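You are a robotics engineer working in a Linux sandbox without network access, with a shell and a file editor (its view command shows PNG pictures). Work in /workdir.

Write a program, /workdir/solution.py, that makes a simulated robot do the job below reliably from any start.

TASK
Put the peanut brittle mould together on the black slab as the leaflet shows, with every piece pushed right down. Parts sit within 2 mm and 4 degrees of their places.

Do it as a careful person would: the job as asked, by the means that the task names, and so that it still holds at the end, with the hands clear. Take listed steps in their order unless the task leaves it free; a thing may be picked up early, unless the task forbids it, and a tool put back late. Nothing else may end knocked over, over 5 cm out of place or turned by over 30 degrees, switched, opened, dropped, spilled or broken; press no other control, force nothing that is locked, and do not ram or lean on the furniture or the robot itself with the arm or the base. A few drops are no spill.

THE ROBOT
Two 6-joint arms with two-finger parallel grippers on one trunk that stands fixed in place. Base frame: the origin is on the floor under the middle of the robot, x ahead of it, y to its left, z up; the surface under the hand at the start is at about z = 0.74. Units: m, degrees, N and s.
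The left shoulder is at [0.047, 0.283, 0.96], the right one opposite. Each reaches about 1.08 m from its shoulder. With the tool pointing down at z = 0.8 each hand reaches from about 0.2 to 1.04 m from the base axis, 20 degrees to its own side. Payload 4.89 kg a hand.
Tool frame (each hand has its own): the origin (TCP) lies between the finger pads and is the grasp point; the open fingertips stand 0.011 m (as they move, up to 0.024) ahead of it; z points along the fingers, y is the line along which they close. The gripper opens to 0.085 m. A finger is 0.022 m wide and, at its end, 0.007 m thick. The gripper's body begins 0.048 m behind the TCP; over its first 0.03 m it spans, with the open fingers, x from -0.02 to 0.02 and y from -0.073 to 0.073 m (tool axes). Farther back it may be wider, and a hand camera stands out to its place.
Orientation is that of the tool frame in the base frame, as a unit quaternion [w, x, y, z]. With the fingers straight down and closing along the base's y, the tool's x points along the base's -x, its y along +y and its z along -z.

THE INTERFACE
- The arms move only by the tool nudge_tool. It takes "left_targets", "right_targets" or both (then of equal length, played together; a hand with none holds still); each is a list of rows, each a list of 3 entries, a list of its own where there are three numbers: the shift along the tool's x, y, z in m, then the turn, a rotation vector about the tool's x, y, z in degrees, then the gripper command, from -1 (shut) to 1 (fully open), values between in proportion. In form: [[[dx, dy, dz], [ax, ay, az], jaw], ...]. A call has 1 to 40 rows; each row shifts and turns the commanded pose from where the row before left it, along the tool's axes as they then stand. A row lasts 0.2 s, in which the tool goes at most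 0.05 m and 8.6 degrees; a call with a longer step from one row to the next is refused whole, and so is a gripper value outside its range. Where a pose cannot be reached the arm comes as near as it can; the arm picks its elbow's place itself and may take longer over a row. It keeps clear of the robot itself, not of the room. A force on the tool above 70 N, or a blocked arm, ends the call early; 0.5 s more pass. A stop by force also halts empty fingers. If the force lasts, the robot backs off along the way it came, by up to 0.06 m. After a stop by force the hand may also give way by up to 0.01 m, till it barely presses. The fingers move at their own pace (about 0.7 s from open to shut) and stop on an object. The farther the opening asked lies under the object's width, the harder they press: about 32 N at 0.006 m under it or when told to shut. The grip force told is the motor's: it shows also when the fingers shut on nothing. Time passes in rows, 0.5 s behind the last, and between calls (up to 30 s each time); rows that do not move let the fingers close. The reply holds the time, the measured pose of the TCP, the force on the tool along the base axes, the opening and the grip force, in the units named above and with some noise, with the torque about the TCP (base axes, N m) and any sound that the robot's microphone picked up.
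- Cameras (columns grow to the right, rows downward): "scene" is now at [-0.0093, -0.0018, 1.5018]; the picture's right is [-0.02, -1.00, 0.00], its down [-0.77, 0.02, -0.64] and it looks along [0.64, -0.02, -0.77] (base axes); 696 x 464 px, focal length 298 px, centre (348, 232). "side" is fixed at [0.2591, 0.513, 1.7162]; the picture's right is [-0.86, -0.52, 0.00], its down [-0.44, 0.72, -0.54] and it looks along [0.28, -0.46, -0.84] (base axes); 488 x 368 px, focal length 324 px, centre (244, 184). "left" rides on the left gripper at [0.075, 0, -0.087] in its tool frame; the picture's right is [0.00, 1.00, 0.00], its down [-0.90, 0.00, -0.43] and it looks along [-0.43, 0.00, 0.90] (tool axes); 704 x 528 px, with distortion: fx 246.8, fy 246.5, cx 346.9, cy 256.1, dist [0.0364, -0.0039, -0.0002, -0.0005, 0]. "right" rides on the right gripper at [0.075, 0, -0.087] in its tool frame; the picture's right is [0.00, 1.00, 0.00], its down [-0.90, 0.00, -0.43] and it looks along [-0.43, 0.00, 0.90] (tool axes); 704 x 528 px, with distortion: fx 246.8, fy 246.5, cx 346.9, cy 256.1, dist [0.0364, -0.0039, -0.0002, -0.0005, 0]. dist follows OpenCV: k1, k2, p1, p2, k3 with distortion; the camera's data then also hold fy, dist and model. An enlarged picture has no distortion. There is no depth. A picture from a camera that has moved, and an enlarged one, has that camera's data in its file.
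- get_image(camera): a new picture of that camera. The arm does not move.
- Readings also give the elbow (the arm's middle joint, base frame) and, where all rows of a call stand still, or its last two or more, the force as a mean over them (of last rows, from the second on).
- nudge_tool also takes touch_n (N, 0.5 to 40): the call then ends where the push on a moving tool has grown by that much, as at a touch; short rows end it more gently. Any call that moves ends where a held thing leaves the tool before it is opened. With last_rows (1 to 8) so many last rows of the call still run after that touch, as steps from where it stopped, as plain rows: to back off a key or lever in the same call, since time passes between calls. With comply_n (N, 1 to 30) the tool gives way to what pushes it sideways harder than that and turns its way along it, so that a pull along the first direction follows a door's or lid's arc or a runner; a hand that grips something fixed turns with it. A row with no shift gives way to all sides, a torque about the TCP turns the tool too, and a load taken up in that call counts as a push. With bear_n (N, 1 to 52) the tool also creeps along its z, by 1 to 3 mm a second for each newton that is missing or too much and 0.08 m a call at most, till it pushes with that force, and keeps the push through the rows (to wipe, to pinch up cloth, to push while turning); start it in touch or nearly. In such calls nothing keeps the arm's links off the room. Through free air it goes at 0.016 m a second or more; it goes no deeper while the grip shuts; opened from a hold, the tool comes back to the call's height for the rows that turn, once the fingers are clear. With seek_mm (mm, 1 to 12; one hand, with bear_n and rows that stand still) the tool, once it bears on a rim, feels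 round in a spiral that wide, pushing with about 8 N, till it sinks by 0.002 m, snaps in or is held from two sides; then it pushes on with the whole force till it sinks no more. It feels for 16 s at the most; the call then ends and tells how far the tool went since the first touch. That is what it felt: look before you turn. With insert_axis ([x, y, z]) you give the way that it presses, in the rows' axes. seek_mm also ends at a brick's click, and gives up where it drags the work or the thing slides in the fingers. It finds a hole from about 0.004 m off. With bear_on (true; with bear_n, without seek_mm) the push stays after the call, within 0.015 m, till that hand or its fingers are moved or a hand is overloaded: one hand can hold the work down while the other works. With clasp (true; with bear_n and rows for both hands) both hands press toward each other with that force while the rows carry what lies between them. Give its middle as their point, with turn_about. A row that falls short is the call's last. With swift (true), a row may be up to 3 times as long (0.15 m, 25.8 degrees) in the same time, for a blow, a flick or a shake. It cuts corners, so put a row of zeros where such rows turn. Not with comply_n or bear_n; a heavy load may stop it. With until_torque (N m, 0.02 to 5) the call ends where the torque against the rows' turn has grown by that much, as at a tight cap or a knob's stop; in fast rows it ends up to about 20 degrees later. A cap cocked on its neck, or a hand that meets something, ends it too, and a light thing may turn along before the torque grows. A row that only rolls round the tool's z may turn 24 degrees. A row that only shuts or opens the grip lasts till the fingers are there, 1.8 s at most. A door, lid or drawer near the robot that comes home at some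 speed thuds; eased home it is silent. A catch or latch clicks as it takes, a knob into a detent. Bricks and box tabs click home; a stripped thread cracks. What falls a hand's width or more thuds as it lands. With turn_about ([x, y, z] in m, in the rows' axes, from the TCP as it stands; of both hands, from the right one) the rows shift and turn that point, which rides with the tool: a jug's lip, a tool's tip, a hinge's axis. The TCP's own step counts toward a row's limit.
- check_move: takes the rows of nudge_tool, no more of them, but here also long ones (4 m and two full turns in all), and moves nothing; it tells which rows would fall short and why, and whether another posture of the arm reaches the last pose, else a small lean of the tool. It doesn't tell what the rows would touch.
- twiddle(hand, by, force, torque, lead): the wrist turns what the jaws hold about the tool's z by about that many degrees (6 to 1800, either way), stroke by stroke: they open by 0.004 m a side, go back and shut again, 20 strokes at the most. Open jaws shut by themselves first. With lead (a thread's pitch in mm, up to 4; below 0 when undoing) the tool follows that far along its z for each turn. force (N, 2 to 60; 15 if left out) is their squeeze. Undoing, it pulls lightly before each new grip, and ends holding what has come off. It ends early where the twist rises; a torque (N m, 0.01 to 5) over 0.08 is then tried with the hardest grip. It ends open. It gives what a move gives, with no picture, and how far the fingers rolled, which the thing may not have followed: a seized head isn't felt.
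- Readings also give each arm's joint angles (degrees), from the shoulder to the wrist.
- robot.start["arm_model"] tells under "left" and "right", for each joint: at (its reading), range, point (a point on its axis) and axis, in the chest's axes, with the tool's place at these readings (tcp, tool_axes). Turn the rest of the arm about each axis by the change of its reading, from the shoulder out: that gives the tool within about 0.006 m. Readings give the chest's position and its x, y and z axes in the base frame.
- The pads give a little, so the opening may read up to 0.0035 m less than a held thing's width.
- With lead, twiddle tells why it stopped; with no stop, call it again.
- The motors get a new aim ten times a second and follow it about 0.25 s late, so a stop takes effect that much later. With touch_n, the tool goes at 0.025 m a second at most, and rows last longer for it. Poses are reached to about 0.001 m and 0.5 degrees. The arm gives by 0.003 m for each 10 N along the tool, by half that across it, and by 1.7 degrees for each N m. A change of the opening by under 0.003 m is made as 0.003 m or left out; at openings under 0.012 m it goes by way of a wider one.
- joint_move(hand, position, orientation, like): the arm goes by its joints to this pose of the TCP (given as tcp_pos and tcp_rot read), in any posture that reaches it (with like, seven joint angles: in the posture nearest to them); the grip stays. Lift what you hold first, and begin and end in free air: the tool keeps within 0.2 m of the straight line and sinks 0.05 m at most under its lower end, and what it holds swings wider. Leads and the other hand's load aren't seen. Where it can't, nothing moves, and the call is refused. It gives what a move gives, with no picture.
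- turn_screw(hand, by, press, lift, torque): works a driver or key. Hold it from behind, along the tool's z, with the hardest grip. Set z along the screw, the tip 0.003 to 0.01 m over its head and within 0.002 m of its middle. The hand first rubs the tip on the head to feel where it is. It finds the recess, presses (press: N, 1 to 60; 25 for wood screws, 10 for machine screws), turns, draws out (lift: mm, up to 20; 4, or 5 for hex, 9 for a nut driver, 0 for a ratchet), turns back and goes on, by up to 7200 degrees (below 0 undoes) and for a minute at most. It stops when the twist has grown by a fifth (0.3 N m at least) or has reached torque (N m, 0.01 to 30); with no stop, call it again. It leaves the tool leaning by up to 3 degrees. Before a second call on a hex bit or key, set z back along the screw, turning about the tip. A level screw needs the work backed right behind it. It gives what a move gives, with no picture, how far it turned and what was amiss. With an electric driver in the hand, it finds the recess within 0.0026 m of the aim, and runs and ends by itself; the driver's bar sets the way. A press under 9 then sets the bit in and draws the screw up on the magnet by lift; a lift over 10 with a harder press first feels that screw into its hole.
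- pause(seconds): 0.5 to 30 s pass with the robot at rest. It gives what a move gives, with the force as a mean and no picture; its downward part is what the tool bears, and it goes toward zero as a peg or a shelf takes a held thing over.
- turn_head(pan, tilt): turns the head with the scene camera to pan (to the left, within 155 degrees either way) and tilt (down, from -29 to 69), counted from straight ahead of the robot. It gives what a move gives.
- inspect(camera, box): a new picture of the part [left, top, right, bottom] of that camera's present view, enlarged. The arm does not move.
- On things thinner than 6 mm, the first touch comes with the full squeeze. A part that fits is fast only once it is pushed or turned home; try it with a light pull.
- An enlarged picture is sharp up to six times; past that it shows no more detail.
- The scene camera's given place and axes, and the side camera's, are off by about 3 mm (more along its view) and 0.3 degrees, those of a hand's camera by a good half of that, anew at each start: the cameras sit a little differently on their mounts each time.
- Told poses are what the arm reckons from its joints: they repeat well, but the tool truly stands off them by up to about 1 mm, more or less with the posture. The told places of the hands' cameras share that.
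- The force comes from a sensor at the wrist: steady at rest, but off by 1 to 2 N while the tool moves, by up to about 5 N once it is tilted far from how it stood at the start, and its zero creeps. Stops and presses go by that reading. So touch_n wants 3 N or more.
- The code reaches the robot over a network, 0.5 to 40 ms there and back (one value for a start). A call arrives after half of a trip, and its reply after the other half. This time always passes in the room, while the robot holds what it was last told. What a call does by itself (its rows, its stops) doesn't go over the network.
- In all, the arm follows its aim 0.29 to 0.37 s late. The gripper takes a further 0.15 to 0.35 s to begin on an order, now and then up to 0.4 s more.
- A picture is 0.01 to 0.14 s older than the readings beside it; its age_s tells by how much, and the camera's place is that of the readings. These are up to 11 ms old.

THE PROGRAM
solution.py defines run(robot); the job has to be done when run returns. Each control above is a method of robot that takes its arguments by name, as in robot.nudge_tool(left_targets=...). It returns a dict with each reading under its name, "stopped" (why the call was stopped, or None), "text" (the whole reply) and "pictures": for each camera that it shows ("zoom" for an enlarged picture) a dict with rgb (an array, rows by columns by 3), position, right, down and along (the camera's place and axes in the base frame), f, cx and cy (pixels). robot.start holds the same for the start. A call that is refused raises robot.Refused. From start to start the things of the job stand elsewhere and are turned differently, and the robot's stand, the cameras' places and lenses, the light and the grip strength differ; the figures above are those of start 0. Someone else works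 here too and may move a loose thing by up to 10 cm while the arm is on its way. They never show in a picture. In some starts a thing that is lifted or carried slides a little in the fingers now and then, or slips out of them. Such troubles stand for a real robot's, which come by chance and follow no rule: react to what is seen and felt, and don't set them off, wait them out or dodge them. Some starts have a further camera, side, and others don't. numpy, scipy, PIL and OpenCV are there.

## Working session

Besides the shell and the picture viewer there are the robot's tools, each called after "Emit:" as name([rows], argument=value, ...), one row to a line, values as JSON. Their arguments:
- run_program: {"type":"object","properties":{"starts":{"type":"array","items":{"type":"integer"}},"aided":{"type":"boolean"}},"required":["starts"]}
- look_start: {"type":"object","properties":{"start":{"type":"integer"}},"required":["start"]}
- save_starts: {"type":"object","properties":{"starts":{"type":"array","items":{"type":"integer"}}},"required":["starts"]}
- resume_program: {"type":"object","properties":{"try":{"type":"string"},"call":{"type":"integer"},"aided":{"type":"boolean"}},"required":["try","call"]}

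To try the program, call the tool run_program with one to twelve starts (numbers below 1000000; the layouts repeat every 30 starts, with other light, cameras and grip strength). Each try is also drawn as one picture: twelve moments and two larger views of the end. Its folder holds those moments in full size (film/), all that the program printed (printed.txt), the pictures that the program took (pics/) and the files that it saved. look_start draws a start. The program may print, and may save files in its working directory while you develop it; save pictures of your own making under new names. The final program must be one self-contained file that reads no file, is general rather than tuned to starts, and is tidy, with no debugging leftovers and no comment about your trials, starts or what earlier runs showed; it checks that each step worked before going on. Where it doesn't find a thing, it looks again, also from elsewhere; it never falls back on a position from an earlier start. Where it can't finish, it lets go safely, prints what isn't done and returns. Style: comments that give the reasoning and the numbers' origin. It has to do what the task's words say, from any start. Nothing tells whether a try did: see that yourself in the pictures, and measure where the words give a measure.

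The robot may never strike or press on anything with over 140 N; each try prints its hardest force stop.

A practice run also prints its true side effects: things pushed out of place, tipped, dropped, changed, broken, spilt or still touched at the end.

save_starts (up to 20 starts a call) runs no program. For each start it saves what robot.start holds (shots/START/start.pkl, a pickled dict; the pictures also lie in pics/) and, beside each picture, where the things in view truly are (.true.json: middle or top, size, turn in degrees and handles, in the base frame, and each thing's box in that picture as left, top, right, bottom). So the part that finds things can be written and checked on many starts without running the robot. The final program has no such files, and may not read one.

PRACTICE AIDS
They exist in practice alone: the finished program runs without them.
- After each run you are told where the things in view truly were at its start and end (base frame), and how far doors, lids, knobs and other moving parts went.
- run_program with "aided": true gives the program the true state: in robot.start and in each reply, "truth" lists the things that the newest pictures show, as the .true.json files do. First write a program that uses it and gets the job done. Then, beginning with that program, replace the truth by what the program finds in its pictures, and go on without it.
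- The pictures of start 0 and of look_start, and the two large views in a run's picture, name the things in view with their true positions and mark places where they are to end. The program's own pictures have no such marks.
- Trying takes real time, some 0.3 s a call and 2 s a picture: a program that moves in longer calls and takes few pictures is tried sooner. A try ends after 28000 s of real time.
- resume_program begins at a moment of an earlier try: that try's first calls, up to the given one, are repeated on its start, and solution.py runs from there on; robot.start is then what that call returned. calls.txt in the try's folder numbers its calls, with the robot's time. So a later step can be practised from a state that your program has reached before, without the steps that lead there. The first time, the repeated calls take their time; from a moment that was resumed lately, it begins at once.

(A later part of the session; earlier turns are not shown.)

```bash
cd /workdir; wc -l dev/src/*.py; cat dev/src/d_find.py
```

```text
    99 dev/src/a_base.py
   190 dev/src/b_shapes.py
   256 dev/src/c_vision.py
   233 dev/src/d_find.py
   195 dev/src/e_arm.py
   102 dev/src/e_grasp.py
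   255 dev/src/f_job.py
   617 dev/src/g_job.py
  1947 total
# ------------------------------------------------------------------------------- finding pieces
# Pieces stand in racks, lean on boards, lie on their sides or have been dropped, so nothing is
# assumed about their poses: every straight edge in space is tried as a long edge of every piece.

def straight_edges(view):
    """End pixels of the picture's straight edges, by Hough voting; slots and grooves are bridged."""
    at, normal = view.edge_at, view.edge_normal
    bins = (np.rint(2 * heading(normal.T))[:, None] + np.arange(-14, 15)).astype(int) % 360
    angle = np.radians(bins / 2)
    distance = np.cos(angle) * at[:, :1] + np.sin(angle) * at[:, 1:]
    cells = bins * 1200 + np.rint(distance / 1.5).astype(int) + 600
    votes, unused, found = np.zeros(360 * 1200), np.ones(len(at), bool), []
    np.add.at(votes, cells, view.edge_strength[:, None])

    def line_through(points):
        run, middle = cv2.fitLine(points.astype(np.float32), cv2.DIST_L2, 0, 0.01, 0.01).reshape(2, 2)
        return middle, run, run[::-1] * (1, -1)

    while votes.max() > 10:
        voters = on = unused & (cells == votes.argmax()).any(1)
        for _ in range(2):
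            middle, run, across = line_through(at[on])
            on = voters | unused & (np.abs((at - middle) @ across) < 1) & (np.abs(normal @ across) > 0.94)
        points = at[on][np.argsort(at[on] @ run)]
        for part in np.split(points, 1 + np.flatnonzero(np.diff(points @ run) > 18)):
            if len(part) > 25:
                middle, run, _ = line_through(part)
                found.append(middle + np.outer((part[[0, -1]] - middle) @ run, run))
        np.subtract.at(votes, cells[on], view.edge_strength[on, None])
        unused &= ~on
    return np.reshape(found, (-1, 2, 2))


def line_responses(view, starts, ends, slack=0.9):
    """The mean edge response along each of many stretches in space."""
    points = starts[:, None] + np.linspace(0.03, 0.97, 24)[:, None] * (ends - starts)[:, None]
    uv, normal, _ = view.locate(points, unit(ends - starts)[:, None])
    return (view.response(uv, normal, slack) * (view.at(view.free, uv) > 0)).mean(1)


def lines_in_space(views):
    """Stretches just above the table that all views show as an edge, the best first."""
    rays = [view.rays(straight_edges(view)) for view in views]
    found = [np.zeros((0, 2, 3))]
    for a, b in itertools.combinations(range(len(views)), 2):
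        i, j = np.indices((len(rays[a]), len(rays[b]))).reshape(2, -1)
        sights, eyes = (rays[a][i], rays[b][j]), (views[a].eye, views[b].eye)
        planes = [unit(np.cross(sight[:, 0], sight[:, 1])) for sight in sights]
        run = np.cross(*planes) + 1e-12
        ends = np.concatenate([
            eyes[k] + sights[k] * (planes[1 - k] @ (eyes[1 - k] - eyes[k]))[:, None, None]
            / (sights[k] @ planes[1 - k][..., None] + 1e-12) for k in (0, 1)], axis=1)
        order = np.argsort((ends * run[:, None]).sum(-1), axis=1)
        shared = np.take_along_axis(ends, order[:, 1:3, None], axis=1)  # what both views show of it
        found.append(shared[(np.linalg.norm(run, axis=1) > 0.15) & (np.abs(unit(run)[:, 2]) < 0.6)
                            & (order[:, 0] // 2 != order[:, 1] // 2)
                            & (np.abs(shared[..., 2] - (TABLE_Z + 0.042)).max(1) < 0.045)])
    found = np.concatenate(found)
    length = np.linalg.norm(found[:, 1] - found[:, 0], axis=1)
    responses = np.array([line_responses(view, found[:, 0], found[:, 1]) for view in views])
    worth = np.minimum(length, 0.12) * (responses.mean(0) + responses.min(0)) * (length > 0.04)
    return found[[k for k in np.argsort(-worth) if worth[k] > 0.03]]


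def pieces_along(line, shapes, views):
    """Poses of the shapes that have the line as a long edge and their other long edges on edges too."""
    run, middle = unit(line[1] - line[0]), line.mean(0)
    level = unit(np.cross(Z, run))
    rolls = np.arange(0, 180, 7.5)
    frames = np.array([turn(run * roll) @ np.column_stack([run, level, np.cross(run, level)]) for roll in rolls])
    signs = CORNERS[:4] * (0, 1, 1)
    offsets, profiles = np.arange(-36, 36.1, 0.5) * MM, []
    for view in views:  # to one view all lines along `run` differ only in how far aside they seem
        aside = unit(np.cross(run, middle - view.eye))
        profiles.append((aside, line_responses(view, *(end + np.outer(offsets, aside) for end in line))))
    for shape in shapes:
        corners = (signs * shape.half) @ frames.transpose(0, 2, 1)  # by roll and corner
        edges = middle + corners[:, None] - corners[:, :, None]     # by roll, the line's corner and corner
        score = np.where(np.abs(wrap(rolls, 90)) < 1, 0.4, 0)[:, None]
        for view, (aside, profile) in zip(views, profiles):
            sight, ahead = edges - view.eye, np.cross(aside, run)
            shown = ((sight @ frames[:, None]) * signs < 0).any(-1)
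            seems = (sight @ aside) / (sight @ ahead) * ((middle - view.eye) @ ahead)
            score = score + (shown * (np.interp(seems, offsets, profile) - 0.25)).sum(-1)
        score[edges[..., 2].min(-1) - abs(line[1, 2] - line[0, 2]) / 2 < TABLE_Z - 3 * MM] = -np.inf
        for _ in range(2):
            roll, corner = np.unravel_index(score.argmax(), score.shape)
            if score[roll, corner] < 0.8:
                break
            score[np.abs(wrap(rolls - rolls[roll], 180)) < 20, corner] = -np.inf
            for flip in (0, 180):
                yield Body(shape, pose(middle - corners[roll, corner], frames[roll] @ turn(X * flip)))


def slide(body, views, reach):
    """Shift the body lengthwise, by up to `reach`, to where its edges are met best; tells how well."""
    steps = np.arange(0, reach, 2.2 / views[0].locate(body.centre, X)[2])  # about two pixels each
    shifts = np.r_[steps, -steps[1:]][:, None] * body.T[:3, 0]
    score, count = -0.03 * np.linalg.norm(shifts, axis=1) / MM * (reach < 0.01), 0
    for view in views:
        point, direction = visible_edges(body, view, anywhere=True)
        some = (np.arange(len(point)) % 2 == 0) | (np.abs(direction[:, 0]) < 0.9)
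        point, direction = apply(body.T, point[some]), direction[some] @ body.T[:3, :3].T
        count += len(point)
        normal, uv = view.locate(point, direction)[1], view.project(point + shifts[:, None])[0]
        score += ((view.response(uv, normal, 1.3) - 0.25) * (view.at(view.free, uv) > 0)).sum(1)
    body.T = shifted(body.T, shifts[score.argmax()])
    return score.max() / count


def slide_to_end(piece, view):
    """Shift a held piece lengthwise till its end under the camera is where the picture darkens most."""
    out = np.sign(apply(inverse(piece.T), view.eye)[0]) * piece.T[:3, 0]
    shifts = np.arange(-20, 20.1, 0.25)[:, None] * MM * out
    # A wooden end face is as bright as the top, so there the edge that seems farthest out counts.
    edges = piece.centre + piece.shape.half[0] * out + np.outer((1, -1)[:1 + piece.shape.wooden], piece.T[:3, 2] * HEIGHT / 2)
    edge = max(edges, key=lambda edge: unit(edge - view.eye) @ out)
    # In red, wood stands out from the slab; in blue, steel from both.
    light = view.at(view.rgb, view.project(edge + shifts)[0])[:, 0 if piece.shape.wooden else 2]
    fall = light[:-4] - light[4:]
    if fall.max() > 0.15 * light[0]:
        piece.T = shifted(piece.T, shifts[2 + fall.argmax()])


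def square_up(body):
    """The roll of a thin piece shows poorly; within a few degrees of a face, it rests on that face."""
    off = wrap(heading(body.T[2, 2:0:-1]), 90)
    if abs(off) < 8:
        body.T = body.T @ pose(R=turn(-off * X))
    return abs(off) < 8


def material(body, views, others=()):
    """How much of the body has its material's colour.  Steel mirrors, so only its top counts."""
    shares = []
    grid = np.column_stack([np.linspace(-0.92, 0.92, 20), np.tile((0.5, -0.5), 10), np.tile((0.5, -0.5), 10)])
    for view in views:
        for axis, side in itertools.product((1, 2), (-1, 1)):
            normal = side * body.T[:3, axis]
            if normal @ unit(view.eye - body.centre) > 0.3 and (body.shape.wooden or normal[2] > 0.7):
                points = apply(body.T, np.where(np.arange(3) == axis, side, grid) * body.shape.half)
                uv = view.project(points[~hidden(points, view.eye, others)])[0]
                red, yellow = view.at(view.tint, uv[view.at(view.free, uv) > 0]).T
                # The pieces' wood has about (0.35, 0.32), the boards (0.19, 0.33), steel (0, 0).
                shares += list(np.clip((red - 0.8 * yellow + 0.02) / 0.05, 0, 1) * np.clip(red / 0.07 - 1, 0, 1)
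                               if body.shape.wooden else np.clip((0.26 - np.hypot(red, yellow)) / 0.1, 0, 1))
    return sum(shares) / (len(shares) + 1)


def merit(body, views, others):
    """Edge points met count for a pose and those missed against it; so does how it would rest."""
    response, across = edge_responses(body, views, others)
    gap = clearance(body.boxes(), [TABLE] + [part for other in others if other is not body for part in other.boxes()])
    if gap < -3 * MM or (response[~across] - 0.2).sum() <= 0 or (response[across] - 0.08).sum() <= 0:
        return 0.0
    roll = abs(heading(body.T[2, 2:0:-1]))
    rests = (1 if gap < 3 * MM else 0.7) * np.interp(abs(wrap(roll, 90)), (3, 15), (1, 0.82))
    if roll > 135 and not body.shape.wooden:  # thin steel stands only in a rack or seat, right side up
        rests *= 0.7
    score = (response - 0.2).sum() / len(views) / np.sqrt(body.shape.half[0] / MM)
    if abs(wrap(roll, 180)) > 15:  # a shadow has long edges like a fallen piece's, but no slots
        rests *= np.interp(response[across].mean(), (0.1, 0.4), (0.6, 1))
    return rests * material(body, views, others) ** 2 * score


def on_body(line, body, within=2.5 * MM):
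    points = apply(inverse(body.T), line[0] + np.array([[0.2], [0.8]]) * (line[1] - line[0]))
    return np.all(np.abs(points) < body.shape.half + within)


def alike(a, b):
    """Whether two guesses would come to the same when slid and fitted."""
    relative = inverse(a.T) @ b.T
    notched = 1 if a.shape is RAIL else 2
    return (a.shape is b.shape and abs(relative[0, 0]) > 0.9997 and relative[notched, notched] > 0.99
            and np.all(np.abs(relative[:3, 3]) < (0.02, 1.5 * MM, 1.5 * MM)))


def unexplained(view, known):
    """The view without the known bodies' edges: two dividers side by side outline a third, lying flat."""
    taken = np.zeros_like(view.free)
    for body in known:
        point, direction = visible_edges(body, view, known)
        strokes = view.project(apply(body.T, point[:, None] + direction[:, None] * [[-2 * MM], [2 * MM]]))[0]
        cv2.polylines(taken, strokes.round().astype(np.int32), False, 1, 2)
    rest = copy.copy(view)
    rest.free = view.free * (1 - taken)
    rest.edge_strength = view.edge_strength * (view.at(taken, view.edge_at) == 0)
    return rest


SURE, LIKELY = 6.5, 3.3  # merits: pieces in plain view reach 5 and more, shadows and grain up to 3


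def guesses(shapes, views, sure):
    """Rough poses of pieces, each with how far it may be off lengthwise; `sure` may grow meanwhile."""
    for line in lines_in_space(views)[:200]:
        if not any(on_body(line, body) for body in sure):
            length = np.linalg.norm(line[1] - line[0])
            for body in pieces_along(line, [shape for shape in shapes if length < 2 * shape.half[0] + 0.03], views):
                yield body, abs(body.shape.half[0] - length / 2) + 0.012
    # Between the slab and a board, a fallen divider may show no long edge of its own.
    for slab, shape, end, (roll, gap), flip in itertools.product(
            sure[:1], {LONG, SHORT} & {*shapes}, (90, -90), ((90, 1), (90, 4), (60, 0), (45, 0), (-65, 0)), (0, 180)):
        R = turn(X * (roll + flip))
        _, width, height = np.abs(R) @ shape.half
        beside = slab.T @ pose(R=turn(Z * end)) @ pose((0, SLAB.half[0] + width + gap * MM, 0), R)
        yield Body(shape, at_height(beside, TABLE_Z + height)), 0.12


def find_pieces(views, shapes, known):
    """All pieces of these shapes that the views show among the known bodies, each with its merit."""
    candidates, tried, sure = [], [], list(known)
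    views = [unexplained(view, known) for view in views]
    for body, reach in guesses(shapes, views, sure):
        if any(alike(body, other) for other in tried) or material(body, views) < 0.45:
            continue
        tried.append(Body(body.shape, body.T))
        if slide(body, views, reach) > 0.08:
            fit([(body, GUESSED)], views, known)
            if square_up(body):
                fit([(body, SURVEYED)], views, known, 2 * MM)
            body.merit = merit(body, views, known)
            candidates.append(body)
            if body.merit > SURE:
                sure.append(body)
    found = []
    for body in sorted(candidates, key=lambda body: -body.merit):
        if body.merit > LIKELY and all(clearance(body.boxes(), other.boxes()) > -1.5 * MM for other in found):
            found.append(body)
    return found
```

```bash
cd /workdir; sed -n 1,420p dev/src/g_job.py
```

```text
# -------------------------------------------------------------------------------------- the job

# A sway across a piece, in rows, as parts of its width; and the steps in mm along a piece that stands
# on a rim.  These reach 4 mm either way, as far as it may have slid in the fingers.
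SWAY = (0, 0.5, 1, 1, 0.5, 0, -0.5, -1, -1, -0.5, 0)
SEARCH = (2, 2, -2, -2, -2, -2, 2, 2)
GIVE = 0.2 * MM   # sideways, of the arm and the fingers, for each N
FLUSH = 0.8 * MM  # how well the fingertips can tell a change of height
RELEASE = 0.045  # a lasting push leaves the commanded pose some 25 mm under the hand
PROUD = 1.6 * MM  # and a height itself, with the arm's own error


class Job(Workplace):
    """The steps that put the pieces into the mould."""

    def __init__(self, robot):
        super().__init__(robot)
        self.prepared = False
        self.last_seen = {}  # for each kind of piece, where to look first for a missing one
        self.botched = []    # tool poses of grasps that failed

    # -------------------------------------------------------------------------------- picking up

    def best_grasp(self, piece, hand, dearest):
        """The cheapest grasp with room for the fingers that the arm can reach, if under `dearest`."""
        fixed = [part for part in self.obstacles(but=piece) if clearance([part], piece.boxes(), 0.2) < 0.2]
        above = hand.plan([pose((0.5, piece.centre[1] * 0.7, HIGH), DOWN)])
        racked = any(clearance(piece.boxes(), board.boxes()[1:]) < 2 * MM for board in self.boards.values())
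        out_of_reach = set()
        for grasp in grasps(piece, hand, racked or self.stuck_in(piece)):
            if grasp.cost >= dearest:
                return None
            T, width = piece.T @ grasp.hold, width_between_pads(piece.shape, inverse(grasp.hold))
            key = (*grasp.hold[:3, :2].round(2).flat, grasp.hold[0, 3].round(3))
            if (key in out_of_reach or any(np.less(gap_between(T, other), (0.008, 25)).all() for other in self.botched[-3:])
                    or any(clearance(placed(T, gripper_boxes(gap) + [CAMERA_BOX]), fixed, 0.002) < MM
                           for gap in (grasp.opening, width))):
                continue
            if above and hand.plan([T @ pose(-0.12 * Z), T, shifted(T, 0.07 * Z)], 0.08, (above[0][-1], above[1])):
                return grasp
            out_of_reach.add(key)
        return None

    def stuck_in(self, piece):
        """The seat of a piece in whose notch a loose piece stands, if any."""
        return next((seat for seat, body in self.seated.items()
                     if clearance(piece.boxes(), [(body.T, body.shape.half)]) < -2 * MM), None)

    def choose(self, pieces, seat):
        """The piece that is easiest to bring to the seat, with hand and grasp; None if there is no grasp."""
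        best, dearest = None, 50
        for piece in pieces:
            raised = placed(pose(6 * MM * Z), piece.boxes())
            covered = clearance(raised, [part for other in self.loose if other is not piece for part in other.boxes()] + [TABLE]) < -MM
            failures = sum(on_body(np.array([apply(T, 0.02 * Z)] * 2), piece, 0.01) for T in self.botched)
            stuck = self.stuck_in(piece)  # then the hand on that neighbour's side has to hold it down
            near = self.hand_for(piece.centre - (self.slab.T[:3, :3] @ stuck.T[:3, 3] if stuck else 0))
            for hand in (near,) if stuck else (near, self.other(near)):
                extra = 20 * covered + 2 * (hand is not near) + 10 * np.linalg.norm(piece.centre - self.slab.centre) + 5 * failures
                grasp = self.best_grasp(piece, hand, dearest - extra)
                if grasp:
                    last = hand if ready_for_seat(piece.shape, inverse(grasp.hold)) else self.other(hand)
                    cost = grasp.cost + extra + 12 * (not self.reaches(last, seat))
                    if cost < dearest:
                        dearest, best = cost, (hand, piece, grasp)
        log('choose', *((best[0].side, show(best[1]), 'cost', round(dearest, 1), 'hold', (best[2].hold[:3, 3] / MM).round(), best[2].hold[:3, 2].round(2), round(best[2].opening, 3), best[2].grounded) if best else ('nothing', [show(p) for p in pieces])))
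        return best

    def drags(self, piece):
        """(start, shift) for the shut fingertips to drag a piece to where it has room, the best first."""
        fixed, fingers, half = self.obstacles(but=piece), gripper_boxes(0) + [CAMERA_BOX], piece.shape.half
        level = pose((*piece.centre[:2], piece.corners[:, 2].min() + 0.023), turn(Z * heading(piece.T[:3, 0])))
        core = shifted(piece.T, 2 * MM * Z), half * (1, 0.5, 0.5)  # what it merely grazes guides it
        neighbours, goals = [body.boxes() for body in self.bodies(but=piece)] + [self.leaflet, self.room], []
        for angle, sign in itertools.product((0, 3, -3, 6, -6, 45, -45, 90), (1, -1)):
            way = np.outer(np.arange(0, 0.3, 0.01), sign * turn(Z * angle) @ level[:3, 0])
            for count, shift in enumerate(way):
                # The table's near edge is some 0.3 m from the slab's middle.
                if clearance(placed(pose(shift), [core]), fixed) < -2 * MM or (piece.centre + shift - self.slab.centre)[0] < -0.24:
                    break
                room = [(shifted(level, shift), np.array([0.035, 0.05, 0.02]))]  # for the open fingers
                cramped = -sum(clearance(room, boxes, 0) for boxes in neighbours if boxes)
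                if count > 1:
                    goals.append((cramped + 0.0005 * count + 0.0001 * abs(angle), way[:count + 1]))
                    if not cramped:
                        break
        height = np.abs(piece.T[2, 1:3]) @ half[1:] + fingertip(0)
        for (_, way), along, aside in itertools.product(sorted(goals, key=lambda goal: goal[0]), (0, 0.8, -0.8), (0, 3, -3, 7, -7)):
            place = apply(piece.T, along * half * X) + aside * MM * level[:3, 1] + height * Z
            # The fingers flare the way that they close; across that they are 22 mm wide right up.
            starts = [pose(place, pointing(heading(level[:3, 1]) + more)) for more in (0, 180)]
            if all(clearance(placed(shifted(starts[0], shift), fingers[:-1]), fixed, 0.002) > MM for shift in way[::-1]):
                yield from ((start, way[-1]) for start in sorted(starts, key=lambda start: abs(yaw_of(start[:3, :3]))))

    def drag_clear(self, piece):
        """Drag a piece out of a place that leaves no room to grip it: the pads hold it better than the table."""
        self.loose.remove(piece)
        near = self.hand_for(piece.centre)
        for (start, shift), hand in itertools.product(itertools.islice(self.drags(piece), 12), (near, self.other(near))):
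            if hand.plan([shifted(start, 0.04 * Z), start, shifted(start, shift)], 0.08):
                break
        else:
            raise Trouble(f"no {piece.shape.name} can be got hold of", piece.centre)
        log('drag', hand.side, show(piece), (start[:3, 3] / MM).round(), (shift / MM).round())
        self.park(self.other(hand))
        hand.opening = 0
        self.travel(hand, shifted(start, 0.04 * Z), rest=3)
        landed = hand.feel(-0.055 * Z, 4)
        log('   touched', round((hand.pose[2, 3] - start[2, 3]) / MM, 1))
        light = [TABLE] + [part for board in self.boards.values() for part in board.boxes()]
        if not landed or hand.pose[2, 3] > start[2, 3] + 3.5 * MM or clearance(placed(hand.pose, gripper_boxes(0)[:2]), light) < MM:
            raise Trouble(f"the fingertips are not on the {piece.shape.name}", piece.centre)  # a board would come along
        hand.shift(-3 * MM * Z, rest=2)  # some 8 N
        log('   bears', hand.readings[hand.side + '_mean force'])
        hand.feel(shift, 14, 5 * MM)
        self.last_seen[piece.shape] = piece.centre + hand.pose[:3, 3] - start[:3, 3]
        log('   dragged by', ((hand.pose[:3, 3] - start[:3, 3]) / MM).round(), hand.readings[hand.side + '_wrist_force'])
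        hand.shift(0.06 * Z)

    def measure(self, hand, piece, sigma, reach):
        """Fit a piece in a new picture, and make sure that it is where it was thought to be."""
        other = self.other(hand)
        view = hand.look(envelope(piece, 0.012).corners, self.leaflet + placed(other.pose, gripper_boxes(other.gap)))
        keep('measure', [view], self)
        log('   measure', end=' ') or setattr(self, 'before', piece.T)
        fit([(piece, sigma)], [view], self.bodies(), reach)
        log(show(piece), 'moved', (apply(inverse(self.before), piece.centre) / MM).round(1), np.round([*support(piece, [view], self.bodies()), material(piece, [view], self.bodies())], 2))
        if support(piece, [view], self.bodies())[0] < 0.35 or not (other.held or material(piece, [view], self.bodies()) > 0.4):
            raise Trouble(f"the {piece.shape.name} is not where it was", piece.centre)

    def take(self, hand, piece, grasp):
        """Close in on a piece, looking twice on the way since it may get moved, and shut on it.

        Returns the hand's load from before it touched the piece.
        """
        shape, hold = piece.shape, grasp.hold
        hand.opening = FULL_GAP
        self.travel(hand, piece.T @ hold @ pose(-0.12 * Z), rest=2)
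        self.measure(hand, piece, SURVEYED, 5 * MM)
        hand.opening = grasp.opening
        hand.move(piece.T @ hold @ pose(-0.037 * Z), rest=3)
        unloaded = hand.load
        self.measure(hand, piece, (1, 1, 0.5, 0.3, 0.3, 0.5), 3 * MM)
        square_up(piece)  # drawn out aslant, it would shove its rack
        hand.move(piece.T @ hold @ pose(-0.032 * Z), touch_n=5)
        goal = piece.T @ hold @ pose(Z * (GROUND + 6 * MM) * grasp.grounded)
        if hand.feel(goal[:3, 3] - hand.pose[:3, 3], 4, MM if grasp.grounded else 2 * MM):
            short = (inverse(hand.pose) @ piece.T @ hold)[2, 3]
            log('   touched, short by', round(short / MM, 1))
            if short > 4 * MM:
                raise Trouble("the fingers met something on their way down", piece.centre)
        axis = 1 + np.abs(hold[1:3, 1]).argmax()
        if grasp.grounded:  # shut at full speed, the fingers may jump over a thin edge
            hand.set_opening(2 * shape.half[axis] - 2 * MM)
        hand.set_opening(0)
        log('   shut', hand.gap, (inverse(hand.pose) @ piece.T)[:3, 3].round(4))
        if askew(shape, hold) and abs(hand.gap - 2 * shape.half[1]) < MM:  # they have rolled it onto its edge
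            axis, piece.T = 1, shifted(piece.T, Z * (HEIGHT / 2 - np.abs(piece.T[2, 1:3]) @ shape.half[1:]))
        if not shape.half[axis] < hand.gap < 2 * shape.half[axis] + 2.5 * MM:
            raise Trouble(f"the fingers did not get the {shape.name}", piece.centre)
        hand.held, hand.grip = piece, squared(inverse(hand.pose) @ piece.T, axis)
        return unloaded

    def pick(self, seat):
        """Lift a piece for the seat; returns the hand, or None if it only has been laid out better."""
        self.search(seat.shape, self.last_seen[seat.shape])
        pieces = sorted((piece for piece in self.loose if piece.shape is seat.shape),
                        key=lambda piece: np.linalg.norm(piece.centre - self.slab.centre))
        if not pieces:
            raise Trouble(f"no {seat.shape.name} can be seen")
        in_the_way = [piece for piece in pieces if clearance(piece.boxes(), [(self.slab.T, SLAB.half + (0, 0, 0.1))]) < 0]
        choice = self.choose(in_the_way or pieces, seat)
        if choice is None:
            self.botched = []
            self.drag_clear((in_the_way or pieces)[0])
            return None
        hand, piece, grasp = choice
        other = self.other(hand)
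        self.park(other)
        self.botched.append(piece.T @ grasp.hold)
        try:
            unloaded = self.take(hand, piece, grasp)
        finally:  # it is in the hand now, or has to be looked for anew
            self.loose.remove(piece)
        stuck = self.stuck_in(piece)
        if stuck:  # the fits are snug enough to lift the whole mould
            with contextlib.suppress(Trouble):  # with no room for the other hand, the weight will tell
                self.hold_flat(other, stuck)
        low = hand.pose
        self.botched.pop()  # a slip from here on is no fault of the grasp
        blocked = self.lift(hand, rest=2)
        log('   weight', (hand.load - unloaded)[0].round(1))
        if blocked or (hand.load - unloaded)[0, 2] > 3:  # the heaviest piece weighs 1.5 N, a board 2.9
            self.botched.append(low)
            hand.move(low, step=0.012, touch_n=10)
            hand.held = None
            raise Trouble(f"the {piece.shape.name} does not come free", piece.centre)
        if stuck:
            other.shift(RELEASE * Z)
        if askew(piece.shape, grasp.hold) and face_held(hand.grip)[1]:  # laid on the table, it settles on a face
            self.put_away(hand)
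            return None
        return hand

    def lift(self, hand, rest=0):
        return hand.shift(max(CARRY_Z - hand.held.corners[:, 2].min(), 0.02) * Z, step=0.012, rest=rest)

    def set_down(self, hand):
        """Press the held piece on a free bit of table, which also squares it in the fingers."""
        piece, fixed = hand.held, self.obstacles()
        along_slab = wrap(heading(self.slab.T[:3, 0]), 180)
        level = swing(hand.grip[:3, 0] * np.sign(hand.grip[0, 0]), X)
        spots = [pose((*self.slab.centre[:2] + (dx, dy * hand.outward), hand.pose[2, 3]), pointing(yaw) @ level)
                 for yaw in (yaw_of(hand.pose[:3, :3]), along_slab, along_slab - np.copysign(180, along_slab))
                 for dx in (-0.19, -0.23) for dy in (0.05, 0.15, -0.05, 0.25)]
        drop = apply(spots[0] @ hand.grip, CORNERS * piece.shape.half)[:, 2].min() - TABLE_Z
        self.travel(hand, *sorted(spots, key=lambda spot: -clearance(placed(shifted(spot, -drop * Z), hand.boxes()), fixed[1:], 0.02)))
        hand.shift(-(drop - 0.02) * Z, step=0.012)
        if not hand.feel(-0.03 * Z, 14) or piece.corners[:, 2].min() > TABLE_Z + 0.012:
            raise Trouble("the table does not feel free where it looked so", piece.centre)
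        R = piece.T[:3, :3]
        axis = np.abs(R[2]).argmax()
        piece.T = pose((*piece.centre[:2], TABLE_Z + piece.shape.half[axis]), swing(R[:, axis] * np.sign(R[2, axis]), Z) @ R)
        log('   set down', ((inverse(hand.grip) @ inverse(hand.pose) @ piece.T)[:3, 3] / MM).round(1))
        hand.grip = inverse(hand.pose) @ piece.T

    # ------------------------------------------------------------------------------ handing over

    def hand_over(self, giver):
        """Pass the piece on, a quarter turn nearer to being held by its top and its middle."""
        taker, piece = self.other(giver), giver.held
        shape, face, given = piece.shape, face_held(giver.grip), inverse(giver.grip)[0, 3]
        away = -np.copysign(1, apply(inverse(giver.grip), -0.1 * Z)[0])  # from the giver's wrist
        if face[1]:
            faces, along = (Z, -Z) if shape is RAIL else (Z,), away * max(APART + away * given, 0)
        else:
            faces, along = (Y, -Y), away * (APART + MM)
        self.park(taker)
        options = []
        for new, camera_side, spin in itertools.product(faces, (1, -1), (0, -15, 15, -30, 30)):
            # The piece points away from the robot and each hand leans 45 degrees to its own side.
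            up, side = unit(face + new), unit(face - new) * giver.outward
            T = pose((self.slab.centre[0] - 0.13, self.slab.centre[1], TABLE_Z + 0.1),
                     turn(Z * spin) @ np.array([np.cross(side, up), side, up]))
            hold = hold_on(shape, new, along, camera_side, DEEP if new[2] else 0.012)
            offer, accept = T @ inverse(giver.grip), T @ hold
            options.append((abs(spin) + (abs(yaw_of(offer[:3, :3])) + abs(yaw_of(accept[:3, :3]))) / 6, offer, accept, hold))
        for _, offer, accept, hold in sorted(options, key=lambda option: option[0]):
            if giver.plan([offer, offer @ pose(-0.08 * Z)]) and taker.plan([accept @ pose(-0.12 * Z), accept]):
                break
        else:
            raise Trouble("the hands cannot meet")
        log('hand over', giver.side, face, round(given, 3), 'yaws', round(yaw_of(offer[:3, :3])), round(yaw_of(accept[:3, :3])))
        self.travel(giver, offer)
        self.take(taker, piece, Grasp(0, hold, width_between_pads(shape, inverse(hold)) + 0.018, False))
        giver.held = None
        giver.set_opening(giver.gap + 0.016)
        giver.move(giver.pose @ pose(-0.08 * Z))
        self.park(giver)
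        return taker

    # -------------------------------------------------------------------------------- putting in

    def target(self, seat):
        """Where a piece has to go: the pieces that take its ends have play of their own."""
        ideal = self.slab.T @ seat.T
        ends = apply(ideal, np.outer((-1, 1), seat.shape.half[0] * X))
        bearers = [(self.slab.T @ other.T, body) for other, body in self.seated.items() if other.shape is seat.bearer]
        for end in ends if bearers else ():
            place, body = min(bearers, key=lambda bearer: np.linalg.norm(bearer[0][:3, 3] - end))
            end[:] = apply(body.T @ inverse(place), end)
        return pose((*ends.mean(0)[:2], ideal[2, 3]), turn(Z * heading(ends[1] - ends[0])))

    def line_up(self, hand, seat):
        """The tool's pose with the piece right down in its seat, from one picture of both.

        The camera is in the piece's middle plane, so what counts most is seen best: how far the
        piece is to the side of its grooves.  Errors of arm and camera are the same for both.
        """
        piece, target = hand.held, self.target(seat)
        upright = [hand.grip @ twin for twin in twins(piece.shape) if (hand.grip @ twin)[2, 2] < 0]
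        hand.grip = min(upright, key=lambda grip: abs(yaw_of((target @ inverse(grip))[:3, :3])))
        # The camera sees 0.12 m along the piece.  A near end is held back from its groove, so that
        # both show plainly; for a far end the hand goes on till the camera sees its place.
        end = hand.grip[0, 3] + piece.shape.half[0]
        over = shifted(target, Z * (CARRY_Z + HEIGHT / 2 - target[2, 3])) @ inverse(hand.grip)
        self.travel(hand, over @ pose(X * (-0.012 if end < 0.1 else end - 0.095)), rest=2)
        view = hand.look(apply(hand.pose, patch(np.array([0.07, 0, 0.05]), (0.07, 0.09))), self.leaflet)
        keep('line_up', [view], self)
        told = view.T
        mould = list(self.seated.values()) if seat.bearer else [self.slab]
        others = self.bodies() + [envelope(piece, 2 * MM)]
        fit([(body, UNMOVED) for body in mould], [view], others, 3 * MM, [(view, ARM_ERROR)])
        met = np.concatenate([edge_responses(body, [view], others)[0] for body in mould]).mean()
        to_told = told @ inverse(view.T)
        piece.T = inverse(to_told) @ hand.pose @ hand.grip
        log('   line up: arm', ((apply(to_told, piece.centre) - piece.centre) / MM).round(2), turn_of(to_told[:3, :3]).round(2), 'met', round(met, 2)) or setattr(self, 'before', piece.T)
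        if piece.shape is RAIL:  # its grooves show how far it has slid; glints in steel slots do not
            slide(piece, [view], 6 * MM)
        fit([(piece, (2 if piece.shape is RAIL else 0.1, 0.7, 1.5, 0.05, 0.3, 0.3))], [view], reach=1.5 * MM)
        if piece.shape is not RAIL and end < 0.1:
            slide_to_end(piece, view)
        log('      in hand', (apply(inverse(self.before), piece.centre) / MM).round(2), turn_of((inverse(self.before) @ piece.T)[:3, :3]).round(2), np.round(support(piece, [view]), 2))
        if met < 0.4 or support(piece, [view])[0] < 0.3:
            raise Trouble(f"the {piece.shape.name} or its seat does not show as it should", self.slab.centre)
        hand.grip = inverse(hand.pose) @ to_told @ piece.T
        if abs(hand.grip[0, 3]) > OFF_MIDDLE[piece.shape] + 2.5 * MM:  # handovers will mend that
            raise Trouble(f"the {piece.shape.name} is held too far from its middle")
        return to_told @ target @ inverse(hand.grip)

    def enter(self, hand, rim):
        """From the pose `rim`, where the piece would stand on its guides, work it 2.5 mm into them.

        Its height would not tell that it is in, since it turns in the fingers if one end is
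        blocked; only the load does.  A blocked piece is swayed sideways under that light load, and
        moved toward the end that is in.  Returns the shift that takes off the side load, or None.
        """
        for _ in range(2):  # the second move makes up for the arm's friction
            hand.move(shifted(rim, 2 * MM * Z), step=4 * MM, rest=3)
        unloaded, steps = hand.load, []
        hand.shift(Z * (rim[2, 3] - 2.5 * MM - hand.pose[2, 3]), rest=4)
        for count in range(len(SEARCH) + 2):
            force, torque = hand.load - unloaded
            # How much more the camera's end bears than the other one, in N.
            lever = hand.grip[:3, 3] + HEIGHT / 2 * Z
            uneven = (torque - np.cross(lever, force))[1] / hand.held.shape.half[0]
            log('   enter', ((inverse(rim) @ hand.pose)[:3, 3] / MM).round(1), force.round(1), round(uneven, 1), true_held(self, hand))
            aside = GIVE * force * (1, 1, 0)
            if 0.4 * abs(uneven) - force[2] < 2.3:  # free pieces read up to 1.9 N, blocked ones from 2.8
                return aside
            # The way is chosen once, since friction spoils that reading after a step along the piece.
            if not steps and (count or abs(uneven) > -0.5 * force[2]):
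                steps = [-np.sign(uneven) * step for step in SEARCH]
            along, width = steps.pop(0) if steps else 0, 3 if count else 2
            hand.play([hand.pose @ pose(aside + np.array([along, width * part, 0]) * MM) for part in SWAY], rest=4)
        return None

    def comes_free(self, hand, rim):
        """Raise a piece off its guides.  The fits grip from 3 mm on; if a rail comes along, go back."""
        low = hand.pose
        hand.shift(Z * (rim[2, 3] + 0.01 - low[2, 3]), step=3 * MM)  # the pins are twice as long
        if hand.feel(low[:3, :3] @ (0.01, 0.01, 0), 5):
            hand.move(low, step=3 * MM)
            return False
        return True

    def push_down(self, hand, down):
        """Push in one stroke; pushed slowly, a piece sticks at each end in turn and tips the rails."""
        # The 4 mm beyond the seat make some 13 N in the arm's give; at 18 N it would slide in the fingers.
        z, start = down[2, 3], pose((*down[:2, 3], hand.pose[2, 3]), hand.pose[:3, :3])
        hand.play([shifted(start, Z * (z - 4 * MM - start[2, 3]) * part) for part in (0.5, 1)], rest=1)
        for width in (3, 5, 7) if hand.held.shape is LONG else (2, 3, 4):  # the arm yields more to its lever
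            log('   pushed to', round((hand.pose[2, 3] - z) / MM, 1), hand.readings[hand.side + '_wrist_force'], true_held(self, hand))
            if hand.pose[2, 3] < z + 3 * MM:
                break
            # One end still stands on a rim.  Rows count from the commanded pose, so the push stays.
            eased = [hand.pose @ pose(np.array([0, width * part, -3]) * MM) for part in SWAY]
            hand.play(eased + [hand.pose], rest=2)

    def insert(self, hand, seat):
        """Feel the held piece into its guides, push it down and let go of it."""
        piece, down = hand.held, self.line_up(hand, seat)
        # First it is stood beside its guides.  That squares it in the fingers and tells its height.
        beside = down @ pose(seat.beside - seat.rim * Z)
        if hand.move(at_height(beside, hand.pose[2, 3]), step=5 * MM, touch_n=6):
            raise Trouble(f"the {piece.shape.name} hangs too low in the fingers", self.slab.centre)
        hand.move(shifted(beside, 8 * MM * Z), step=4 * MM, touch_n=6)
        landed = hand.feel(Z * (beside[2, 3] - 9 * MM - hand.pose[2, 3]), 9, MM)
        log('   landed', ((inverse(down) @ hand.pose)[:3, 3] / MM).round(1), turn_of((inverse(down) @ hand.pose)[:3, :3]).round(2), true_held(self, hand))
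        if landed:
            down = pose((*down[:2, 3], hand.pose[2, 3] - seat.rim), hand.pose[:3, :3])
            hand.shift(2 * MM * Z)
        # A long divider has two fits to find, one at a time: beside the walls' slots its notches are
        # felt onto the walls, then beside its notches its plain edge is felt into the slots.
        for offset in (seat.beside * Y, seat.beside * X) if piece.shape is LONG else (0 * X,):
            rim = down @ pose(offset - seat.rim * Z)
            if offset[0]:  # it is lifted for the way across, so as not to drag the walls along
                hand.shift(5 * MM * Z)
                if hand.move(shifted(rim, 2.5 * MM * Z), step=2 * MM, touch_n=6):
                    log('   a wall has come along')
                    break  # a wall sticks in its notch already
            aside = self.enter(hand, rim) if landed else None
            if aside is None and landed and self.comes_free(hand, rim):
                raise Trouble(f"the {piece.shape.name} does not go in", self.slab.centre)
            felt = (inverse(down) @ hand.pose)[:3, 3] * (1, 1, 0) + (0 if aside is None else aside)
            down = down @ pose(felt * (offset == 0))
            if aside is None:
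                break  # it has found its way in by itself, and sticks
        if piece.shape is LONG:
            hand.move(at_height(down, hand.pose[2, 3]), step=4 * MM, rest=2)
            log('   astride', ((inverse(down) @ hand.pose)[:3, 3] / MM).round(1), hand.readings[hand.side + '_wrist_force'], true_held(self, hand))
        self.push_down(hand, down)
        piece.T, hand.held = self.target(seat), None
        self.seated[seat] = piece
        hand.set_opening(hand.gap + 0.013)
        hand.shift(0.045 * Z)

    # ----------------------------------------------------------------------------- pressing down

    def poise(self, hand, seat, along, height):
        """Take the shut fingertips over a piece, square across it; returns the TCP's z on its top."""
        place = self.slab.T @ seat.T
        tip = apply(place, (along, 0, HEIGHT / 2 + fingertip(0)))
        yaw = wrap(heading(place[:3, 1]) + 45 * hand.outward, 180) - 45 * hand.outward  # camera not inward
        hand.opening = 0
        self.travel(hand, *(pose(tip + height * Z, pointing(yaw + more)) for more in (0, 180, 90, -90)), rest=3)
        if hand.gap > 1.5 * MM:
            hand.set_opening(0)
        return tip[2]

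    def press(self, hand, seat, along=0.0, start=0.035):
        """Touch a piece lightly, then press it, till that no longer moves it.

        Returns how far it stands above its place at the first and at the last light touch.
        """
        top = self.poise(hand, seat, along, start)

        def sink(force, step):
```

```bash
cd /workdir; sed -n 420,620p dev/src/g_job.py
```

```text
        def sink(force, step):
            hand.feel(Z * (top - 6 * MM - force * 0.3 * MM - hand.pose[2, 3]), force, step)
            return hand.pose[2, 3] - top

        heights = []
        for force in (25, 40, 40):
            heights.append(sink(4, MM))
            pressed = sink(force, 1.5 * MM)
            log('   pressed', SEATS.index(seat), round(heights[-1] / MM, 1), round(pressed / MM, 1))
            hand.shift(max(heights[-1] - pressed, 0.012) * Z)
            if max(heights[-1] - pressed, pressed) < FLUSH:
                break
        return heights[0], heights[-1]

    def press_home(self, hand, seat):
        """Press on the middle, and if that is not enough near both ends; True if it is right down."""
        _, proud = self.press(hand, seat)
        if PROUD < proud < HEIGHT - 4 * MM:  # any higher, and it is not in its guides
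            reach = seat.shape.half[0] - 0.032  # clear of the pieces that cross it
            proud = np.mean([self.press(hand, seat, along)[1] for along in (reach, -reach)])
        return abs(proud) < PROUD

    def hold_flat(self, hand, seat):
        """Bear on a piece, on the near end of a long one; the push stays till the hand is moved."""
        place, along = (self.slab.T @ seat.T)[:3, :3], {RAIL: 0.12, LONG: WALL_X}.get(seat.shape, 0)
        top = self.poise(hand, seat, along * hand.outward * np.sign(place[1, 0]), 0.012)
        # Straight down, but for 3 N outward, against the way that a rail tips.
        wanted = hand.load[0] + place @ (0, 3, 0) @ hand.pose[:3, :3]
        if not hand.feel(-0.02 * Z, 5, MM) or abs(hand.pose[2, 3] - top) > 6 * MM:
            raise Trouble(f"the {seat.shape.name} is not where it should be", self.slab.centre)
        log('   hold', SEATS.index(seat), hand.side, end=' ') or setattr(self, 'before', hand.pose)
        aside = np.zeros(3)
        for _ in range(3):  # a push makes the arm bend sideways too
            hand.play([hand.pose @ pose(aside)], rest=5, bear_n=45, bear_on=True)
            aside = GIVE * (hand.load[0] - wanted) * (1, 1, 0)
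            if np.linalg.norm(aside) < MM:
                break
        log('sank', round((self.before - hand.pose)[2, 3] / MM, 1), (hand.load[0] - wanted).round(1), _)

    def level(self, seats):
        """Press pieces down while the other hand holds first one rail flat, then the other.

        A piece sticks in a rail's groove, so pushing it down can leave that rail tipped on its
        pins, by up to 4 degrees.  With the rail held flat the piece's middle then stands 5 mm high.
        """
        for hand in self.inmost_first():
            self.travel(hand, pose((*self.slab.centre[:2] + (-0.02, 0.14 * hand.outward), TABLE_Z + 0.11), DOWN))
        own = {hand: [seat for seat in seats if self.hand_for(apply(self.slab.T, seat.T[:3, 3]) - MM * Y) is hand]
               for hand in self.hands}
        turns, calm = [(hand, rail) for hand in self.hands if own[hand] for rail in SEATS[:2]], 0
        for hand, rail in turns * 4:
            self.hold_flat(self.other(hand), rail)
            firsts, lasts = np.transpose([self.press(hand, seat, start=0.014) for seat in own[hand]])
            self.other(hand).shift(RELEASE * Z)
            # Whatever has moved may have upset the rest, so all other turns have to follow it in peace.
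            calm = 0 if max(lasts) > PROUD else 1 if max(firsts - lasts) > FLUSH else calm + 1
            if calm == len(turns):
                return
        raise Trouble("the pieces do not stay down", self.slab.centre)

    # --------------------------------------------------------------------------------- the whole

    def prepare(self):
        self.spot_slab()
        for hand in self.hands:
            hand.calibrate()
        self.find_room(self.find_slab(self.left))
        self.find_slab(self.right)
        for side, shapes in ((-1, (WALL, SHORT)), (1, (RAIL, LONG))):
            place = self.slab.centre + (0.02, 0.36 * side, 0)
            self.last_seen.update(dict.fromkeys(shapes, place))
            self.survey(place, (0.2, 0.23))
        self.prepared = True

    def install(self, seat):
        hand = next((hand for hand in self.hands if hand.held), None) or self.pick(seat)
        if hand is None:
            return
        while not ready_for_seat(hand.held.shape, hand.grip):
            hand = self.hand_over(hand)
        if hand.held.shape is not seat.shape or not self.reaches(hand, seat):
            self.put_away(hand)  # an earlier piece has come out again, or it is for the other hand
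            return
        self.park(self.other(hand))
        self.insert(hand, seat)
        if not self.press_home(hand, seat):
            del self.seated[seat]
            raise Trouble(f"the {seat.shape.name} is not right down", self.slab.centre)
        if seat.shape is WALL or not self.next_seat():
            self.level([other for other in self.seated if other.bearer is RAIL])
            self.park(self.other(hand))
        view = self.view(hand, self.slab.centre + (-0.02, 0, 0.27), self.slab.centre + 0.02 * Z, (0.11, 0.16))
        if self.check_mould([view]):
            raise Trouble("the mould is not as it should be", self.slab.centre)

    def put_away(self, hand):
        self.set_down(hand)
        self.loose.append(hand.held)
        hand.held = None
        self.back_off(hand)

    def back_off(self, hand):
        if hand.pose[2, 3] < TABLE_Z + 0.2:
            hand.set_opening(min(max(hand.gap + 0.012 * (hand.opening == 0), hand.opening), FULL_GAP))
            hand.move(hand.pose @ pose(-0.07 * Z))

    def mend_mould(self):
        """Look at the mould from three sides; what looks off is pressed, and given up if it feels off."""
        hand = self.hand_for(self.slab.centre)
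        self.find_slab(hand)
        views = self.survey(self.slab.centre, (0.15, 0.19))
        for seat in self.check_mould(views):
            self.seated[seat].T = self.slab.T @ seat.T
            if not self.press_home(hand, seat):
                del self.seated[seat]
                self.last_seen[seat.shape] = self.slab.centre
        for seat, piece in itertools.product(SEATS, list(self.loose)):
            if seat not in self.seated and piece.shape is seat.shape and np.less(self.misfit(piece, seat), (3.5 * MM, 0.022)).all():
                if self.press_home(hand, seat):
                    self.loose.remove(piece)
                    self.seated[seat], piece.T = piece, self.slab.T @ seat.T

    def recover(self, where):
        """Get the hands clear, and look again at the place of a trouble."""
        for hand in sorted(self.hands, key=lambda hand: bool(hand.held)):
            if hand.held:
                self.lift(hand)
            else:
                self.back_off(hand)
        for hand in self.inmost_first():
            self.park(hand)
        if where is None:
            return
        holder = next((hand for hand in self.hands if hand.held), None)
        if holder and ready_for_seat(holder.held.shape, holder.grip) and holder.held.setbacks < 2:
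            holder.held.setbacks += 1
            self.set_down(holder)
            self.lift(holder)
        elif holder:  # it may sit in the fingers other than thought, so it has to be found anew
            self.put_away(holder)
            piece, holder = self.loose.pop(), None
            self.last_seen[piece.shape] = piece.centre
        if np.linalg.norm((where - self.slab.centre)[:2]) < 0.1:
            self.mend_mould()
        elif not holder:
            self.survey(where)

    def next_seat(self):
        return next((seat for seat in SEATS if seat not in self.seated), None)

    def assemble(self):
        """Work through the seats; a trouble is met by a new look and a new try, twenty times in a row."""
        trouble, tries, most = None, 0, 0
        while tries < 20:
            try:
                if not self.prepared:
                    self.prepare()
                elif trouble:
                    self.recover(getattr(trouble, "where", None))
                trouble = None
                if self.next_seat():
                    self.install(self.next_seat())
                if len(self.seated) > most:
                    tries, most = -1, len(self.seated)
                if not self.next_seat():
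                    self.mend_mould()
                if not self.next_seat():
                    return None
            except (Trouble, self.robot.Refused) as caught:
                log('TROUBLE', caught)
                trouble = caught
                if getattr(trouble, "where", None) is not None and self.prepared and self.next_seat():
                    self.last_seen[self.next_seat().shape] = trouble.where
            tries += 1
        return trouble or Trouble("a piece does not stay in its seat")

    def withdraw(self):
        """Lay down what is still held and take the hands away."""
        for hand in sorted(self.hands, key=lambda hand: bool(hand.held)):
            try:
                if hand.held:
                    self.lift(hand)
                    self.put_away(hand)
                else:
                    self.back_off(hand)
                if self.slab:
                    self.park(hand)
            except (Trouble, self.robot.Refused) as trouble:
                print(f"The {hand.side} hand could not withdraw: {trouble}")


def run(robot):
    job = Job(robot)
    trouble = job.assemble()
    job.withdraw()
    if trouble:
        print(f"Not done, since {trouble}.  Not in the mould:",
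              ", ".join(seat.shape.name for seat in SEATS if seat not in job.seated) or "nothing")
```

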